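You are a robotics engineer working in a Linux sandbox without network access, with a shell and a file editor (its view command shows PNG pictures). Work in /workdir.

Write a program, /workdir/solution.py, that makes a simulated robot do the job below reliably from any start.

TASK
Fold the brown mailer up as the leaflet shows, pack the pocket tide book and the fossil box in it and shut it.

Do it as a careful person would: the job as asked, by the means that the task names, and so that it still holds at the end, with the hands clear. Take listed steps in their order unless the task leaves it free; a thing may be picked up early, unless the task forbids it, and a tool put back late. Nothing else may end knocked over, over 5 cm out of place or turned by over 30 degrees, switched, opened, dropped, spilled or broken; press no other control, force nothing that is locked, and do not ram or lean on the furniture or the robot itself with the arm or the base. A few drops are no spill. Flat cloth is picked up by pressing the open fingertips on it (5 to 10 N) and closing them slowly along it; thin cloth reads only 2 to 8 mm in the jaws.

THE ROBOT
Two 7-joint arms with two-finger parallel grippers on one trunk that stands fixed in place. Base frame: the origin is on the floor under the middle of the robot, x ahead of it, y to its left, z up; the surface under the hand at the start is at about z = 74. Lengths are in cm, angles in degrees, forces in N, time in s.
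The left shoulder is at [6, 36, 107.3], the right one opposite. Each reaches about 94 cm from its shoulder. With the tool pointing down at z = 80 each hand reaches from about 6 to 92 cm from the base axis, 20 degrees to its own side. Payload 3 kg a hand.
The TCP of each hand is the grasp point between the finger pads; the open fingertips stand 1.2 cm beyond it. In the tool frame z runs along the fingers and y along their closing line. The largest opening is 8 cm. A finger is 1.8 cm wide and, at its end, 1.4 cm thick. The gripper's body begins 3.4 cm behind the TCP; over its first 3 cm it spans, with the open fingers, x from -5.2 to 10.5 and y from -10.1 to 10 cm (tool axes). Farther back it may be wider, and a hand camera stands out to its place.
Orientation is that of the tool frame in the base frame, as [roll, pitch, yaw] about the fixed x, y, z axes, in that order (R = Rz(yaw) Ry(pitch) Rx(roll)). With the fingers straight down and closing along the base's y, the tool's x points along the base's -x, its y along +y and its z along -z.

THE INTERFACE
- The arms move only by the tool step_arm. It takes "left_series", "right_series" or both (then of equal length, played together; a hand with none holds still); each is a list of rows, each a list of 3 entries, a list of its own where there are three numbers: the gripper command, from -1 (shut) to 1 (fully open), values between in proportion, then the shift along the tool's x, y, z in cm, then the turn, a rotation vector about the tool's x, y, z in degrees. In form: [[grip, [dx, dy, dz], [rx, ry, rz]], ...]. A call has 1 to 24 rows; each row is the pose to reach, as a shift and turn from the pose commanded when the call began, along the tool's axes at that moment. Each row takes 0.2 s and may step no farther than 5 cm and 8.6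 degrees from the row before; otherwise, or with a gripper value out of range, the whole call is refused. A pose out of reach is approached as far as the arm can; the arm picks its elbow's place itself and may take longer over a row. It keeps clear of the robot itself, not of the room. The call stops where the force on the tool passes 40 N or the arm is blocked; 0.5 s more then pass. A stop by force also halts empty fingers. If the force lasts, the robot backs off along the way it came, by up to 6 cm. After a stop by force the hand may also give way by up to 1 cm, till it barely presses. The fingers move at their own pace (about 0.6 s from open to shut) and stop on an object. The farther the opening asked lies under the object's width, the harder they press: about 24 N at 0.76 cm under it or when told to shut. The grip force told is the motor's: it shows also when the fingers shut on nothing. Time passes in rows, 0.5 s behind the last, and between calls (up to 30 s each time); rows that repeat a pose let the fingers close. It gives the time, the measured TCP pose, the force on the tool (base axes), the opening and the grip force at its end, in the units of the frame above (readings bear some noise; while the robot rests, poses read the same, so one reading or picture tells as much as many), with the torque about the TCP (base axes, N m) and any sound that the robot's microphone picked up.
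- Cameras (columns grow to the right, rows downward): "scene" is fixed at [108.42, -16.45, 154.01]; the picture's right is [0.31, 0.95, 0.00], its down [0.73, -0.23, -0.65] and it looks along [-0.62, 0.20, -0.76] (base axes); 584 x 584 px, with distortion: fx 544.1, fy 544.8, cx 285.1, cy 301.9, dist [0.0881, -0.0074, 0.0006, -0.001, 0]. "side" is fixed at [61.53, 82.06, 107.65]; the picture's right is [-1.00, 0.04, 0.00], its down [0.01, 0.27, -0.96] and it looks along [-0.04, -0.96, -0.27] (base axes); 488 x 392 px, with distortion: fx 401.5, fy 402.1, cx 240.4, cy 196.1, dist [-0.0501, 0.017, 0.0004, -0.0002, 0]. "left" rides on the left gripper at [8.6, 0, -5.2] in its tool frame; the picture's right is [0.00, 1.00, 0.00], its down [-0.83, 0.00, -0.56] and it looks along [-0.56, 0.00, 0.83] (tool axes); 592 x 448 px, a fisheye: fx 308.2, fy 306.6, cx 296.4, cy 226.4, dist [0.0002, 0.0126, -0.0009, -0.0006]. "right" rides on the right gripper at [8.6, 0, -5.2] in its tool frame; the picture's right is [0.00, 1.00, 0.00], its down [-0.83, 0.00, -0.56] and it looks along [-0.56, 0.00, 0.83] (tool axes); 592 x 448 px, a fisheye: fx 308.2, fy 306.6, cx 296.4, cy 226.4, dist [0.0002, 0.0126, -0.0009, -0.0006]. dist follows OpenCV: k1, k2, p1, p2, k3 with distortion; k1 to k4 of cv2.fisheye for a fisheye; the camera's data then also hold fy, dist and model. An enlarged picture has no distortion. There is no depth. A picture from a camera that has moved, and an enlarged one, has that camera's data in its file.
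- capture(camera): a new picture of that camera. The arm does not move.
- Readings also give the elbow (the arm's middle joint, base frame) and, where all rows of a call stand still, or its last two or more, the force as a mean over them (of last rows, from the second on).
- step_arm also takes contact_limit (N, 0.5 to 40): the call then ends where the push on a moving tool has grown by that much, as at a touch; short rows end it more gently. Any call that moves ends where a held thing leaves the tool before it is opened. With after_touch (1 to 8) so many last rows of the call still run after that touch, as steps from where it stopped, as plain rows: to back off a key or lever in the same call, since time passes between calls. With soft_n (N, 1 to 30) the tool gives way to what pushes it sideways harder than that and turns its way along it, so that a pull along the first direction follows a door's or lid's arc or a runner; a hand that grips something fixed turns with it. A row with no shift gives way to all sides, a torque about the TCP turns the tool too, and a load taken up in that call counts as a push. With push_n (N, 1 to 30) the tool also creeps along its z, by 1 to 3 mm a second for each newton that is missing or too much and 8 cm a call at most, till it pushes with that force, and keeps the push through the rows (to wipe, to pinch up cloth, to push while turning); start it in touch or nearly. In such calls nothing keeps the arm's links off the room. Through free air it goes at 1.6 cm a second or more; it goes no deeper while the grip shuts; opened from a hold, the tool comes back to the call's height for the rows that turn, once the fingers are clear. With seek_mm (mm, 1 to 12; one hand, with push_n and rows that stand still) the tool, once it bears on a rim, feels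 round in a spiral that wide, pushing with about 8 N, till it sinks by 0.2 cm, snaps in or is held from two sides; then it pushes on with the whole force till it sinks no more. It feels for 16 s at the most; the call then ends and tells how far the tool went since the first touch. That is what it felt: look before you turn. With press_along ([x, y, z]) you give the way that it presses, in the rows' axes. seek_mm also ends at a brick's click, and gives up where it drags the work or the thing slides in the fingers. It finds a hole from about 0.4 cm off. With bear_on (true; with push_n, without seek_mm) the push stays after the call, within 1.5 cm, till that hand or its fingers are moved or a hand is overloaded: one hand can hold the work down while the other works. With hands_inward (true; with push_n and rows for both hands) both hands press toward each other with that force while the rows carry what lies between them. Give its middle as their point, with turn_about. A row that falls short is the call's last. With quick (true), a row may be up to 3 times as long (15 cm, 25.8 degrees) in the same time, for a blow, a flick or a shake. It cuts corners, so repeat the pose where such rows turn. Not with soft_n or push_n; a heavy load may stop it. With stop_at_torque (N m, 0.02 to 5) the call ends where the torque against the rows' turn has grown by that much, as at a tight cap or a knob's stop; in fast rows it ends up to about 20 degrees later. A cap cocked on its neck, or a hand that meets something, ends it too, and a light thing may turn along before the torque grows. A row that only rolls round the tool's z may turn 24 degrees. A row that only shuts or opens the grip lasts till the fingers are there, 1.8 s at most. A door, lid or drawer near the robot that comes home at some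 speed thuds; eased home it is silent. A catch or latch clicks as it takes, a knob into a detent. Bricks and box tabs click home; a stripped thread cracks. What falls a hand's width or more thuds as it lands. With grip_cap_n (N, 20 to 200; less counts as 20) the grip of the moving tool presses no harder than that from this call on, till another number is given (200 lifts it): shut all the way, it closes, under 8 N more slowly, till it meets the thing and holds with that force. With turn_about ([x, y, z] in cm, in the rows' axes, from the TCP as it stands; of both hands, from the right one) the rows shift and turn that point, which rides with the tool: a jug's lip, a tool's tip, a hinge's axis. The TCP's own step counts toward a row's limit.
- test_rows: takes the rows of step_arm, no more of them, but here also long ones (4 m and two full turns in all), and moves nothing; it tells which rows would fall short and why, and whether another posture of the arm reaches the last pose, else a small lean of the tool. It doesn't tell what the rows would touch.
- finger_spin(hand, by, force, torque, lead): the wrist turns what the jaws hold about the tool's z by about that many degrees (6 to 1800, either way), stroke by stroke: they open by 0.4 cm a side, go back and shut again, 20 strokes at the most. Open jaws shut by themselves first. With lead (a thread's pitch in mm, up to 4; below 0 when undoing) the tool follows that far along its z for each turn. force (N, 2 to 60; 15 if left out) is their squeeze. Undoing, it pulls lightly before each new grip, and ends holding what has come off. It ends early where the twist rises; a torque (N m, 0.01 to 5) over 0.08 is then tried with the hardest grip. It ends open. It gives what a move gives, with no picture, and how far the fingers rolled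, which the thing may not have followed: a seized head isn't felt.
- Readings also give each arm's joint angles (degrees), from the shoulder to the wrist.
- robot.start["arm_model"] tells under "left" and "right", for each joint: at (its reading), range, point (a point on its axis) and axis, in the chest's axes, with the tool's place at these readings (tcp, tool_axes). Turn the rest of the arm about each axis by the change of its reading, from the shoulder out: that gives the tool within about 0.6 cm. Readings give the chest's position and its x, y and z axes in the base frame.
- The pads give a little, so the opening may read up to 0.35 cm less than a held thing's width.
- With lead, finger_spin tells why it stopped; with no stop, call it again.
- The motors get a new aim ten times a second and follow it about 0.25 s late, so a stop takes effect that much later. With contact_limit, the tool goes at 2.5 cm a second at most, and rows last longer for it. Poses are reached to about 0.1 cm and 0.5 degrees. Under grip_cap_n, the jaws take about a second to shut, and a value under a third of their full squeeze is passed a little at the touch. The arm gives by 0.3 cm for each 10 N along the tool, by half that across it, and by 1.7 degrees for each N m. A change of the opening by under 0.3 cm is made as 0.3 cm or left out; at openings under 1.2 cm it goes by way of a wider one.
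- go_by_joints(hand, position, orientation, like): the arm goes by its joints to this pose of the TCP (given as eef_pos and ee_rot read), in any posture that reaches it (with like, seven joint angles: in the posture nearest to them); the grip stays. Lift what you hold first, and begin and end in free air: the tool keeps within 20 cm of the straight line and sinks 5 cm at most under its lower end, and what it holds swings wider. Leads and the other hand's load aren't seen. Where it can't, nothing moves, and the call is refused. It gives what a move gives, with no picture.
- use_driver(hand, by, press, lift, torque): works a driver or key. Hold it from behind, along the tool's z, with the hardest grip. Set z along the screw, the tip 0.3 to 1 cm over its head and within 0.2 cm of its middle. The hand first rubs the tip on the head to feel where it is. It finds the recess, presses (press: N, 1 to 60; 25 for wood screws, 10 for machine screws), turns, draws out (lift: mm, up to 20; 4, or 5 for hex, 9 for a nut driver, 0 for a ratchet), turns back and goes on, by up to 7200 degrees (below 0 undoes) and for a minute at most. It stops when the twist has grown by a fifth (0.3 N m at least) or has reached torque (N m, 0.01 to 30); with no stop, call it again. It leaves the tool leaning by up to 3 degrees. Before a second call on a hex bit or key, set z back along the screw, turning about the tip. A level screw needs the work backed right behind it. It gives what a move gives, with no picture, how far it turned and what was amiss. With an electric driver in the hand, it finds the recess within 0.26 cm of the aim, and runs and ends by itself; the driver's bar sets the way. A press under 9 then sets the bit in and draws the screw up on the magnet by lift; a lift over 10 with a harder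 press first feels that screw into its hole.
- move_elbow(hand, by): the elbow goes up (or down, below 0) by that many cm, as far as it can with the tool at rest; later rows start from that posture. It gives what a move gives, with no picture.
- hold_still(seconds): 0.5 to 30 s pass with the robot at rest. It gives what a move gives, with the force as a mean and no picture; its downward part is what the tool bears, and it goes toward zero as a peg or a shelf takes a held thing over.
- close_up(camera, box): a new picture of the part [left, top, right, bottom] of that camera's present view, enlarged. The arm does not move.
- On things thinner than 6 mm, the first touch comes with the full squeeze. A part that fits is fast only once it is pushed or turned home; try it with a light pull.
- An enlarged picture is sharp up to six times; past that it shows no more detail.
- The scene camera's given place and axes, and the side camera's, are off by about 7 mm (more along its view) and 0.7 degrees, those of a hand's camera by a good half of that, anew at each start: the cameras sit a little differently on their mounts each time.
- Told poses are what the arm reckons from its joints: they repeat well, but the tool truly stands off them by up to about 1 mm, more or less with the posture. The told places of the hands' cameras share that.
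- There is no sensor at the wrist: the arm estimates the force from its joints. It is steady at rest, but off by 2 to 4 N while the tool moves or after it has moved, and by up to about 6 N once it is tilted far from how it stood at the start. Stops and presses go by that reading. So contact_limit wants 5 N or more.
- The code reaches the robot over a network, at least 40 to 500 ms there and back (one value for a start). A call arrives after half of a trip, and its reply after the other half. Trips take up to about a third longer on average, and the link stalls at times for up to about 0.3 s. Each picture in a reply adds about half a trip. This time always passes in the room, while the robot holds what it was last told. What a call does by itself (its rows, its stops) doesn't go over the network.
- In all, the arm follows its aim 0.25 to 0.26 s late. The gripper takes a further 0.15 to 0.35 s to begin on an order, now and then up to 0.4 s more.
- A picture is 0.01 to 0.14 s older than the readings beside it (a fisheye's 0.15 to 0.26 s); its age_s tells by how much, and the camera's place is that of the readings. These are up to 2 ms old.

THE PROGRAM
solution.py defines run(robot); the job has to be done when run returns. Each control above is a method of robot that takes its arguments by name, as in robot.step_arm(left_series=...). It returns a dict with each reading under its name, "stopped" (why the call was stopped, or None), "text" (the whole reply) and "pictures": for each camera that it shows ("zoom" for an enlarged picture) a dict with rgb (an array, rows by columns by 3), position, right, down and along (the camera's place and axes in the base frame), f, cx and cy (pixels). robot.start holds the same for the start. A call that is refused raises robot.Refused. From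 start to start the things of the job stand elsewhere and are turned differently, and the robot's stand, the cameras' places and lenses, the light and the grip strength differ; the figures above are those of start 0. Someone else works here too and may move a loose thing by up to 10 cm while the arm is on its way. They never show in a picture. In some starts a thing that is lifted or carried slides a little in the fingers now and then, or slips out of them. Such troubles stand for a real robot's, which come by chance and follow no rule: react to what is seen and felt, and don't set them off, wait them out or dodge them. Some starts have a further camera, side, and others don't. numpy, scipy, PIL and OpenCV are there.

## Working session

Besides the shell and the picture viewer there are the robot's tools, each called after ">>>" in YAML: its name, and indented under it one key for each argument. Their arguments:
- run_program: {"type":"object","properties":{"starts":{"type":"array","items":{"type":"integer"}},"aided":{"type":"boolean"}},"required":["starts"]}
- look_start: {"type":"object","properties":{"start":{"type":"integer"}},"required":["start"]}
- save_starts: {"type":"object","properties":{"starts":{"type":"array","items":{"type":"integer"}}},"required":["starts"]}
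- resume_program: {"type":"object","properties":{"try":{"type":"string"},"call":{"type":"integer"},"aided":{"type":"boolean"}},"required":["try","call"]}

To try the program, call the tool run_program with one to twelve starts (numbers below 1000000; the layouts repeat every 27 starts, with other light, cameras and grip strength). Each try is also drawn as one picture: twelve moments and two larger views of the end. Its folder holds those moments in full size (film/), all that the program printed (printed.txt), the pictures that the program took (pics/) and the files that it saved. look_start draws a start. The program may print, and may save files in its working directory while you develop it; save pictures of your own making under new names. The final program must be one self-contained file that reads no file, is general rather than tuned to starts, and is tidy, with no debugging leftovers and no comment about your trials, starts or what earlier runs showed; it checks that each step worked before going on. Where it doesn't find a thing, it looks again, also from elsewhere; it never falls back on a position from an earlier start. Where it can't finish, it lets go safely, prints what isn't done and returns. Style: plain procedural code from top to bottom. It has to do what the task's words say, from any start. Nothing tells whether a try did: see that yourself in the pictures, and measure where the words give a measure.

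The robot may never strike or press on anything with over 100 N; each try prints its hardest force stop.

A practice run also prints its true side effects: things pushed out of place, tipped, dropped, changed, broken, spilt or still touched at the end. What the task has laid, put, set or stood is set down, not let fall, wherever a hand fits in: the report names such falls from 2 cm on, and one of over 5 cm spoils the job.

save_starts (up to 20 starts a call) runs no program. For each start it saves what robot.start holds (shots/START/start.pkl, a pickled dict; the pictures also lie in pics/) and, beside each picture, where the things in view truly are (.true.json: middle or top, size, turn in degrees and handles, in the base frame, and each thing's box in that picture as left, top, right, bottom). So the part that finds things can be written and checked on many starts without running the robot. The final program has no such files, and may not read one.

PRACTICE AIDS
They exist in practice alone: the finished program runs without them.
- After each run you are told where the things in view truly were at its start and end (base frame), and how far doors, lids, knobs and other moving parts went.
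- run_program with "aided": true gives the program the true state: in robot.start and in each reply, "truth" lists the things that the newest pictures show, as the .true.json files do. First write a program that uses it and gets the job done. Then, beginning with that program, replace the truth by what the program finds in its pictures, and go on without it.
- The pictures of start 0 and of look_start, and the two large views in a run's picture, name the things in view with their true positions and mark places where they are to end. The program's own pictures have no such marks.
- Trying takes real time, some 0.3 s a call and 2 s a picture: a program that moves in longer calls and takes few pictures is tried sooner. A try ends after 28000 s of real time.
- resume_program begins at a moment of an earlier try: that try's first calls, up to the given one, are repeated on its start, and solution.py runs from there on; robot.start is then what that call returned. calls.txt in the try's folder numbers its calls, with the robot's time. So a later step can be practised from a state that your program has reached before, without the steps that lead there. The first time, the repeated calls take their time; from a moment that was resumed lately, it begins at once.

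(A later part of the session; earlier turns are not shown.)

```bash
cd /workdir && ls && ls dev rep && cat dev/lib2.py
```

```text
__pycache__
dev
mk.sh
mont.py
pics
pr.sh
rep
runs
shots
solution.py
start0
tmp
dev:
cam.py
e1.py
e10.py
e11.py
e12.py
e13.py
e14.py
e15.py
e16.py
e2.py
e3.py
e4.py
e5.py
e6.py
e7.py
e8.py
e9.py
lib0.py
lib1.py
lib2.py
sB.py
sE.py
t.py

rep:
arms.py
go.py
sim.py
t0.py
import numpy as np, cv2, pickle
from PIL import Image
from scipy.spatial.transform import Rotation as Rot
np.set_printoptions(precision=2, suppress=True, linewidth=160)
HANDS=('left','right'); SIGN={'left':-1,'right':1}; OTHER={'left':'right','right':'left'}
ZZ=np.array([0,0,1.]); HALF=0.13
class S: pass
S.cmd={}; S.gap={}; S.last=None; S.truth={}; S.npic=0; S.ang={}
def print(*a):
    with open('log.txt','a') as f: f.write(' '.join(str(x) for x in a)+'\n')
def sd(a): return np.sin(np.radians(a))
def cd(a): return np.cos(np.radians(a))
def turn(axis,a): return Rot.from_rotvec(np.asarray(axis,float)*a,degrees=True).as_matrix()
def rect(a,b,c,d): return [(a,c),(b,c),(b,d),(a,d)]
PANELS={'floor':(None,(0,0),(0,0),0,rect(-8.8,8.8,-5.65,5.65)),
 'front wall':('floor',(0,-5.65),(0,-1),5.7,rect(-8.4,8.4,-11.35,-5.65)),
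 'back wall':('floor',(0,5.65),(0,1),5.85,rect(-8.4,8.4,5.65,11.5)),
 'lid':('back wall',(0,11.5),(0,1),10.85,rect(-7.6,7.6,11.5,22.35)),
 'tuck flap':('lid',(0,22.35),(0,1),5.1,rect(-7.1,7.1,22.35,27.45))}
for n,s in SIGN.items():
    PANELS[n+' outer wall']=('floor',(s*8.8,0),(s,0),5.85,None)
    PANELS[n+' wall top']=(n+' outer wall',(s*14.65,0),(s,0),0.7,None)
    PANELS[n+' inner wall']=(n+' wall top',(s*15.35,0),(s,0),5.65,None)
    PANELS[n+' front ear']=('front wall',(s*8.4,0),(s,0),5.1,None)
    PANELS[n+' back ear']=('back wall',(s*8.4,0),(s,0),5.1,None)
    PANELS[n+' lid wing']=('lid',(s*7.55,0),(s,0),5.05,None)
def panel_frame(name,ang):
    parent,c,out=PANELS[name][:3]
    if parent is None: return np.eye(3),np.zeros(3)
    R,t=panel_frame(parent,ang); c=np.array([*c,HALF]); Q=turn((out[1],-out[0],0),ang.get(name,0.))
    return R@Q,t+R@(c-Q@c)
def pose_of(r,h): return np.array(r[h+'_eef_pos'],float), Rot.from_euler('xyz',r[h+'_ee_rot'],degrees=True).as_matrix()
def note(r):
    for t in r.get('truth') or []:
        S.truth[t['name']]=t
        if 'now' in t: S.ang[t['name'].replace('brown mailer ','')]=t['now']
    return r
def init(robot):
    S.robot=robot; S.last=note(robot.start)
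    if 'left_eef_pos' not in S.last: S.last=robot.hold_still(seconds=0.5)
    for h in HANDS: S.cmd[h]=pose_of(S.last,h); S.gap[h]=min(8,S.last[h+'_finger_gap'])
def setframe():
    t=S.truth['brown mailer']; S.M=turn(ZZ,t['yaw']); S.C=np.array([t['centre'][0],t['centre'][1],74.0])
def loc(p): return S.M.T@(np.asarray(p,float)-S.C)
def tool(h,az,out=0,back=0):
    """camera azimuth (0 outward, -90 front, 90 back), lean outward and toward the lid"""
    s=SIGN[h]; x=np.array([s*cd(az),sd(az),0]); R=np.stack([x,np.cross(-ZZ,x),-ZZ],1)
    return turn((-back,s*out,0),1)@R
def at(p,R,gap,off=(0,0,1.2)): return np.asarray(p,float)-R@np.array(off,float),R,gap
def now(h): p,R=S.cmd[h]; return loc(p),S.M.T@R,S.gap[h]
def real(h): p,R=pose_of(S.last,h); return loc(p),S.M.T@R,S.last[h+'_finger_gap']
def lag(h): return real(h)[0]-now(h)[0]
def moved(q,d,gap=None): return q[0]+np.asarray(d,float),q[1],q[2] if gap is None else gap
def line(a,b,step=4.5,rot=8.0):
    rv=Rot.from_matrix(a[1].T@b[1]).as_rotvec(degrees=True)
    n=max(1,int(np.ceil(max(np.linalg.norm(b[0]-a[0])/step,np.linalg.norm(rv)/rot))))
    return [(a[0]+(b[0]-a[0])*t,a[1]@turn(rv,t),b[2]) for t in np.arange(1,n+1)/n]
def route(h,*stops):
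    """stops: pose or (pose, step)"""
    rows=[now(h)]
    for q in stops:
        q,step=q if len(q)==2 else (q,4.5)
        rows+=line(rows[-1],q,step)
    return rows[1:]
def play(paths,**kw):
    paths={h:[q for a,b in zip([now(h)]+list(v),v) for q in line(a,b,4.8,8.4)] for h,v in paths.items()}
    n=max(len(v) for v in paths.values())
    for h,v in paths.items():
        z=[q[0][2]+lowest(*q[1:]) for q in [now(h)]+v]
        for a,b in zip(z,z[1:]): assert b>-1.3 and (b>0.15 or a-b<0.3), f'{h} into desk {a} {b}'
    paths={h:[(S.C+S.M@p,S.M@R,g) for p,R,g in list(v)+[v[-1]]*(n-len(v))] for h,v in paths.items()}
    m=int(np.ceil(n/np.ceil(n/24)))
    for i in range(0,n,m):
        a={}
        for h,v in paths.items():
            p0,R0=S.cmd[h]
            a[h+'_series']=[[float(np.clip(g/4-1,-1,1)),(R0.T@(p-p0)).tolist(),Rot.from_matrix(R0.T@R).as_rotvec(degrees=True).tolist()] for p,R,g in v[i:i+m]]
        r=S.last=note(S.robot.step_arm(**a,**kw))
        for h,v in paths.items():
            p,R,S.gap[h]=v[i:i+m][-1]; S.cmd[h]=(p,R)
        for h in HANDS:
            if r['stopped'] or h+' hand out of reach' in r['text']: S.cmd[h]=pose_of(r,h)
        extra=[l for l in r['text'].split('\n') if not l.startswith(('left_','right_','clock','chest','left joints','right joints','stops so far'))]
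        if extra: print('  !!',*extra)
        if r['stopped']: break
    return r
def go(h,*stops,**kw): return play({h:route(h,*stops)},**kw)
def rep(tag,hands='lr'):
    print(f'{tag} t={S.last["clock"]:.0f}',*[f'| {h[0]} lag{lag(h).round(2)} F{(S.M.T@S.last[h+"_wrist_force"]).round(0)} g{S.last[h+"_finger_gap"]}' for h in HANDS if h[0] in hands])
SHORT={'left':'L','right':'R','front':'f','back':'b','outer':'o','inner':'i','ear':'E','flap':'','wing':'W'}
def sname(n): return ''.join(SHORT.get(w,w) for w in n.replace('brown mailer ','').replace(' wall','').replace('lid wing','wing').split())
def look(tag,*cams,frame=False,need=()):
    tr={}
    for cam in cams or ['scene']:
        r=note(S.robot.capture(camera=cam)); p=r['pictures'][cam]
        Image.fromarray(p['rgb']).save(f'p{S.npic:02d}_{tag}.png'); S.npic+=1
        tr.update({t['name']:t for t in r.get('truth') or []})
        if type(S.robot).__module__=='sim': break
    for n in need:
        if 'brown mailer '+n not in tr:
            c,out,L=PANELS[n][1:4]; m=np.array([*c,0.])+np.array([*out,0])*L/2
            if c[1]==0 and ('ear' in n or 'wing' in n): m[1]={'f':-8.4,'b':8.4,'l':17}[n.split()[1][0]]
            Q,t=panel_frame(n,S.ang); d=S.C+S.M@(t+Q@m)-p['position']; x,y=[p[k]+p['f']*(d@p[a])/(d@p['along']) for k,a in(('cx','right'),('cy','down'))]
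            r=note(S.robot.close_up(camera=cam,box=[int(x-25),int(y-25),int(x+25),int(y+25)])); tr.update({t['name']:t for t in r.get('truth') or []})
    tr=list(tr.values())
    s=' '.join(f"{sname(t['name'])}={t['now']:.0f}" for t in sorted(tr,key=lambda t:t['name']) if 'now' in t and abs(t['now'])>1.5)
    for t in tr:
        if t['name']=='brown mailer':
            s=f"M{loc(t['centre'])} y{t['yaw']} t{t['tilt']} "+s
            if frame: setframe()
    if frame: s+=' ?'+','.join(sname(n) for n in need if 'brown mailer '+n not in [t['name'] for t in tr])
    print(f'  [{S.npic-1} {tag}]',s)
def finger_points(gap,sides=(-1,1)):
    return np.array([(a*np.interp(k,[0,3.3],[0.9,1.05]),s*(gap/2+b*np.interp(k,[0,3.3],[1.4,2.6])),1.2-k) for s in sides for a in(-1,1) for b in(0,1) for k in np.linspace(0,4.6,47)])
def against(panel,ang,point,normal,R,gap,overlap,sides):
    """tool pose whose finger lies on the back of a panel and reaches `overlap` past its edge at `point`"""
    Q,t=panel_frame(panel,ang); n=np.array([*normal,0.]); side=np.cross(ZZ,n)
    P=finger_points(gap,sides)@(Q.T@R).T; tips=P[::47]; r=P@n
    shift=-overlap-(tips@n).min(); P=P[r+shift<=0]; top=P[:,2].max()
    touch=np.average(P@side,weights=np.exp((P[:,2]-top)/0.3))
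    return t+Q@(np.array([*point,0.])+n*shift-side*touch-ZZ*top),R,gap
def sweep(h,hinge,keys,a0,a1,normal,panel=None,sides=(-1,1),ang=None,step=5):
    """keys: rows of angle, u, v, overlap, gap, az, out, back"""
    K=np.array(keys,float); rows=[]
    for a in np.linspace(a0,a1,int(np.ceil(abs(a1-a0)/step))+1):
        u,v,o,g,*e=[np.interp(a,K[:,0],k) for k in K[:,1:].T]
        for o in np.linspace(o,0,20):
            q=against(panel or hinge,{**(ang or {}),hinge:a},(u,v),normal,tool(h,*e),g,o,sides)
            if q[0][2]+lowest(*q[1:])>0.2: break
        rows+=line(rows[-1],q) if rows else [q]
    return rows
def finger(h,az,toward):
    """which finger of a hand at this azimuth stands toward the given direction"""
    return (int(np.sign(tool(h,az)[:2,1]@toward)),)
def lowest(R,gap): return (finger_points(gap)@R.T)[:,2].min()
def stand(p,R,gap):
    """pose with the middle of the lowest fingertip corners at p"""
    P=finger_points(gap)@R.T; return np.asarray(p,float)-P[P[:,2]<P[:,2].min()+0.02].mean(0),R,gap
def press(h,p,R,gap=8,force=19,high=4):
    q=stand(p,R,gap); go(h,moved(q,ZZ*high),(moved(q,ZZ*0.4),1.3),(moved(q,-ZZ*force/28),0.12)); rep('press',h[0])
def lift(h,dz=8,gap=None): go(h,moved(now(h),ZZ*dz,gap))
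def pry(h,c,out,r,R,top,pre=0.45,give=0.4,gap=5,watch=None,stages=(),creep=0.15):
    O=np.array([*out,0.]); side=np.sign(R[:,1]@O); off=np.array([0,side*gap/2,1.2]); P=lambda p: at(p,R,gap,off)
    p=np.array([*c,0.])+O*(r+0.7)
    go(h,P(p+ZZ*3),(P(p+ZZ*0.45),1.3),(P(p+ZZ*0.45),1.3),(P(p-ZZ*0.11),0.09))
    tip=lambda: real(h)[0]+real(h)[1]@off
    z=tip()[2]-0.03; rep(f'desk z={z:.2f}',h[0])
    go(h,P(p+ZZ*z),(P(p-O*1.0+ZZ*z),0.14))
    rep(f'edge {tip()}')
    c=tip()-O*(r+give-0.1); c[2]=HALF
    Q=lambda a,pr: P(c+(O*cd(a)+ZZ*sd(a))*(r-pr)+(ZZ*cd(a)-O*sd(a))*(z-HALF))
    n=int(max(top/4,np.radians(top)*r/0.8)); rows=route(h,(Q(0,pre),0.2))+[Q(0,pre)]
    for i,a in enumerate(np.linspace(0,top,n+1)[1:]):
        rows.append(Q(a,pre+creep*min(1,(i+1)/5)))
        if i in stages: play({h:rows}); rows=[]; rep(f'a{a:.0f}'); watch()
    play({h:rows})
    bear=lag(h)@(O*cd(top)+ZZ*sd(top)); rep(f'pried bear={bear:.2f}')
    if watch: watch()
    play({h:[Q(top,x) for x in (pre/2,-give/2,-0.8,-1.4)]})
    return bear>pre/3
```

```bash
cd /workdir && cat dev/sB.py && cat dev/sE.py && cat dev/t.py && cat mk.sh pr.sh
```

```text
def seq(h,sw,*s,cam='scene'):
    for a,b in zip(s,s[1:]):
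        r=play({h:sw(a,b)+sw(b,b)}); rep(f'a{b}'); look(f'a{b}',cam)
        if r['stopped']: return
def park(h,v=0,z=16): return at((SIGN[h]*22,v,z),tool(h,0,15),8)
def clear(*hands,up=6):
    play({h:route(h,(moved(now(h),ZZ*up),2),park(h)) for h in hands})
def see(tag,*need):
    look(tag,'scene',frame=True,need=need)
    if S.truth['brown mailer']['tilt']>1: S.C=S.C-S.M@np.array([0,5.65*(1-cd(S.truth['brown mailer']['tilt'])),0])
FRONT=[(15,-4,-11.35,0.9,8,0,0,-28),(25,-4,-11.35,1.0,8,0,0,-28),(60,-4,-11.35,1.4,6,0,0,-20),(100,-4,-11.35,1.4,4,0,0,-10),(160,-4,-11.35,1.4,4,0,0,0)]
def raise_front():
    h='left'; o='right'; w=lambda: look('w',h)
    go(h,at((-8,-11,10),tool(h,0,0,-2.5),8))
    press(o,(4,12,0.26),tool(o,0,24),force=22)
    pry(h,(-3,5.65),(0,-1),17,tool(h,0,0,-2.5),48,pre=0.35,give=0.35,gap=8); w()
    if S.ang['back wall']<4: return
    look('f',h,frame=True); b=S.ang['back wall']
    S.C=S.C-S.M@np.array([0,5.65*(1-cd(b)),0])
    sw=lambda a,b: sweep(h,'front wall',FRONT,a,b,(0,-1),sides=finger(h,0,(0,-1)))
    D=17*cd(b)-11.3-17*sd(b)*sd(28)/cd(28)-0.1; a0=np.clip(np.degrees(np.arccos(D*cd(28)/5.7))-28,20,35)
    q=sw(a0,a0)[0]; print('a0',a0,'low',q[0][2]+lowest(*q[1:]))
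    go(h,moved(q,(0,-2.5,5)),(moved(q,(0,-2.5,0)),1.5),(q,0.6)); w()
    lift(o,3); press(o,(4.5,5.7,0.26),tool(o,0,24),force=24,high=3); w()
    seq(h,sw,a0,98,40,cam=h)
    go(h,moved(now(h),(0,-1,0)))
    clear(h,o); see('B1')
BACK=[(5,-7.1,24,1.6,8,-70,40,0),(45,-7.1,24,2.0,8,-50,40,0),(100,-7.1,24,2.2,8,-20,40,0)]
def raise_back():
    h='left'; o='right'
    press(o,(9.5,-3,0.26),tool(o,-90,0,0),force=22,high=8); look('h','scene',frame=True,need=['back wall']); a0=S.ang['back wall']
    sw=lambda a,b: sweep(h,'back wall',BACK,a,b,(-1,0),panel='tuck flap',sides=finger(h,-45,(-1,0)))
    q=sw(a0-1,a0-1)[0]; print('low',q[0][2]+lowest(*q[1:]))
    go(h,moved(q,(-3,0,7)),(moved(q,(-3,0,0)),1.5),(q,0.6)); look('u')
    seq(h,sw,a0-1,45,95,45)
    go(h,moved(now(h),(-4,0,0))); clear(h,o); see('C1','front wall','back wall')
OVERF=[(40,4,-11.35,1.0,6,0,0,-15),(60,4,-11.35,1.0,6,0,0,-15),(110,4,-11.35,2.6,4,0,0,0),(130,4,-11.35,1.8,4,0,0,0),(160,4,-11.35,1.5,4,0,0,0)]
def hold_flap(o): press(o,(SIGN[o]*16.5,0,0.26),tool(o,0,20),force=28,high=8)
def over_front(top=142):
    h='left'; a0=S.ang['front wall']
    sw=lambda a,b: sweep(h,'front wall',OVERF,a,b,(0,-1),sides=finger(h,0,(0,-1)))
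    q=sw(a0,a0)[0]
    go(h,moved(q,(0,-2,8)),(moved(q,(0,-2,0)),1.5),(q,0.6))
    seq(h,sw,a0,100,top); S.robot.hold_still(seconds=10); seq(h,sw,top,70)
    go(h,moved(now(h),(0,-1,0))); clear(h); see('B2','front wall','back wall')
OVERB=[(40,-2,27.45,2,3,90,10,0),(100,-2,27.45,2,3,90,10,10),(106,0,27.45,2,3,90,5,25),(114,2,27.45,12,3,90,0,20),(160,2,27.45,15,3,90,0,0)]
def over_back(top=142):
    h='left'; a0=S.ang['back wall']
    sw=lambda a,b: sweep(h,'back wall',OVERB,a,b,(0,1),panel='tuck flap',step=4)
    q=sw(a0,a0)[0]
    go(h,moved(now(h),(0,0,14)),moved(q,(-14,2,6)),moved(q,(0,2,6)),(moved(q,(0,2,0)),1.5),(q,0.6))
    seq(h,sw,a0,top); S.robot.hold_still(seconds=10); play({h:sw(top,114)})
    q=now(h); go(h,moved(q,(0,4,0)),moved(q,(0,12,4)),moved(q,(-22,12,4))); clear(h,up=0); see('C2','front wall','back wall','lid')

def ear(h,end,top=175):
    s=SIGN[h]; name=f'{h} {end} ear'; a0=S.ang.get(name,0); ang={w:S.ang[w] for w in('front wall','back wall')}
    if end=='front':
        keys=[(0,s*12.6,-11,3.5,2,-160,0,-10),(80,s*12.6,-11,3.2,2,-90,0,-5),(180,s*12.6,-11,3.2,2,-90,0,0)]; sides=finger(h,-160,(0,-1)); n=(0,-1); way=(0,-0.8,0); off=(0,0,7)
    else:
        keys=[(0,s*13.7,11,2.9,7.5,12,31,0),(20,s*13.0,11,2.9,6,5,31,0),(60,s*12.6,11,2.7,3.5,-45,16,-14),(105,s*12.6,11,2.4,3,-90,0,-8),(180,s*12.6,11,2.4,3,-90,0,-8)]; sides=finger(h,0,(0,1)); n=(0,1); way=(0,1.0,0); off=(s*6,0,3)
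    sw=lambda a,b: sweep(h,name,keys,a,b,n,sides=sides,ang=ang,step=7)
    q=sw(a0,a0)[0]; pre=moved(q,way)
    go(h,moved(pre,off),(pre,1.5),(q,0.6))
    seq(h,sw,a0,45,90,135,top,80)
    go(h,moved(now(h),(s*0.7,0,0)),(moved(now(h),(s*0.7,0,7)),2)); see(end+' ear',name,'front wall','back wall')
def ears(h):
    ear(h,'back'); go(h,park(h,-4)); ear(h,'front'); go(h,park(h,-4))

def resume(robot,*need):
    init(robot); S.ang={}
    r=note(robot.capture(camera='scene')); setframe(); see('r',*need)
def hold_wall(o,u=5.2,lean=32,force=16):
    s=SIGN[o]; a=S.ang['front wall']; R=tool(o,0,lean); z=4.3
    q=at((s*u,-5.65-z*cd(a)/sd(a),z),R,3.0); p=(q[0]*[1,0,1]+[0,-5.65-z*cd(86)/sd(86),0],R,0)
    go(o,moved(q,(s*4,0,7)),(moved(q,(s*1.5,0,2.5)),2.5),(q,1.2),moved(q,(0,0,0),0),moved(q,(0,0,0),0))
    go(o,(p,0.3),(moved(p,-ZZ*force/30),0.15)); rep('held',o[0])
def let_wall(o):
    s=SIGN[o]; q=real(o); q=(q[0],now(o)[1],0)
    go(o,(q,0.3),moved(q,(0,0,0),3),moved(q,(0,0,0),3),(moved(q,(s*3,0,5),3),2)); go(o,park(o))
def raise_side(h,top=64,v=-0.5):
    s=SIGN[h]; O=np.array([s,0,0.]); R=tool(h,-90,3.0); gap=5; r=12.2; c=np.array([s*8.8,v,0])
    off=np.array([0,np.sign(R[:,1]@O)*gap/2,1.2]); P=lambda p: at(p,R,gap,off); p=c+O*(r+0.8)
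    go(h,P(p+ZZ*8),P(p+ZZ*3),(P(p+ZZ*0.45),1.3),(P(p+ZZ*0.45),1.3),(P(p-ZZ*0.08),0.09))
    tip=lambda: real(h)[0]+real(h)[1]@off
    z=tip()[2]-0.04; rep(f'desk z={z:.2f}',h[0])
    go(h,P(p+ZZ*z),(P(p-O*1.15+ZZ*z),0.14)); rep(f'edge {tip()}')
    r=5.7; c=tip()-O*(r+0.1); c[2]=z
    Q=lambda a,pr: P(c+(O*cd(a)+ZZ*sd(a))*(r-pr))
    deep=lambda a: np.interp(a,[0,8,50,85],[0.35,0.42,0.42,0.6])
    for A in([0,0,0.8,1.6,2.4,3.4,4.6,6,8,10.5,*np.linspace(14,top,13)],):
        play({h:[Q(a,deep(a)) for a in A]}); rep(f'a{A[-1]}'); look('s')
    play({h:[Q(a,0.42-max(0,45-a)/12) for a in np.linspace(top,28,8)]})
    q=now(h); go(h,(moved(q,ZZ*3),1.5),moved(q,O*5+ZZ*5)); see('E1',h+' outer wall',h+' wall top',h+' inner wall')
def roll_side(h,v=-0.4):
    s=SIGN[h]; a0=S.ang[h+' outer wall']; name=h+' inner wall'; inner=finger(h,-90,(-s,0))
    Q,t=panel_frame(name,S.ang); e=t+Q@[s*21,v,0]; print('edge',e); assert e[2]>2
    def B(p,lean,g=0.4): R=tool(h,-90,lean); return at(p,R,g,(0,inner[0]*(g/2+1.4),1.2))
    p=e*[1,1,0]+ZZ*max(1.0,e[2]-2.2); a0=np.degrees(np.arctan2(p[2],s*p[0]-8.8)); r0=np.hypot(p[2],s*p[0]-8.8)
    rows=[B((s*(8.8+r*cd(a)),v,r*sd(a)),np.interp(a,[5,20,60,104],[10,20,20,0])) for a in np.r_[np.linspace(a0,30,7),np.linspace(35,106,15)] for r in [np.interp(a,[a0,30,60,106],[r0,9.0,8.2,8.0])]]
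    q=rows[0]; go(h,moved(q,(s*2.5,0,5)),(moved(q,(s*2,0,0)),1.5),(q,0.6))
    for k in(rows[:7],rows[7:14],rows[14:]): play({h:k}); rep('up'); look('up')
    R=tool(h,-90); T=lambda u,z,g: at((s*(u+g/2),v,z),R,g)
    for k in ([(7.5,7.0,0.4),(7.2,6.8,1.4),(7.0,6.6,2.4),(6.8,6.5,3.3),(6.7,6.4,3.3)],[(6.5,6.0,3.3),(6.4,5.6,3.3)],[(6.3,5.1,3.3),(6.2,4.5,3.3)],[(6.2,3.9,3.3),(6.2,3.3,3.3)],[(6.2,2.6,3.3),(6.2,2.0,3.3)]):
        play({h:[T(*x) for x in k]}); rep(f'{k[-1]}'); look('over')
    q=at((s*8.4,v,2.0),R,0); go(h,(moved(q,(0,0,0),2),0.3),q); go(h,q); rep('shut'); look('shut')
    S.last=S.robot.hold_still(seconds=2); print(S.last['text'][-100:]); rep('shut'); look('shut',h)
    go(h,moved(now(h),(0,0,0),3),moved(now(h),(0,0,0),3),(moved(now(h),(0,0,7),3),2)); look('rolled',h)
def run(robot):
    resume(robot); h='left'; S.gap['right']=0; S.gap[h]=0
    S.last=robot.hold_still(seconds=3); rep('tight'); look('w')
    q=moved(now(h),(0,0,0),0.95); go(h,q,q,q); S.last=robot.hold_still(seconds=1); rep('loose'); look('w')
    for i in range(6):
        go(h,(moved(now(h),-ZZ*0.22),0.1)); rep(f'down{i} z={real(h)[0][2]-1.2:.2f}'); look('d')
    q=moved(now(h),(0,0,0),0); go(h,q,q,q,q,q,q); rep('shut'); look('c',h)
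    go(h,moved(now(h),(0,0,0),3),moved(now(h),(0,0,0),3),(moved(now(h),(0,0,7),3),2)); look('rolled',h)
#!/bin/bash
cd /workdir; cat "${@/#/dev/}" > solution.py; python3 -m py_compile solution.py
#!/bin/bash
cd /workdir; d=$(ls -d runs/* | sort -t/ -k2 -n | tail -1); echo $d; cat $d/log.txt | cut -c1-${1:-330}
```

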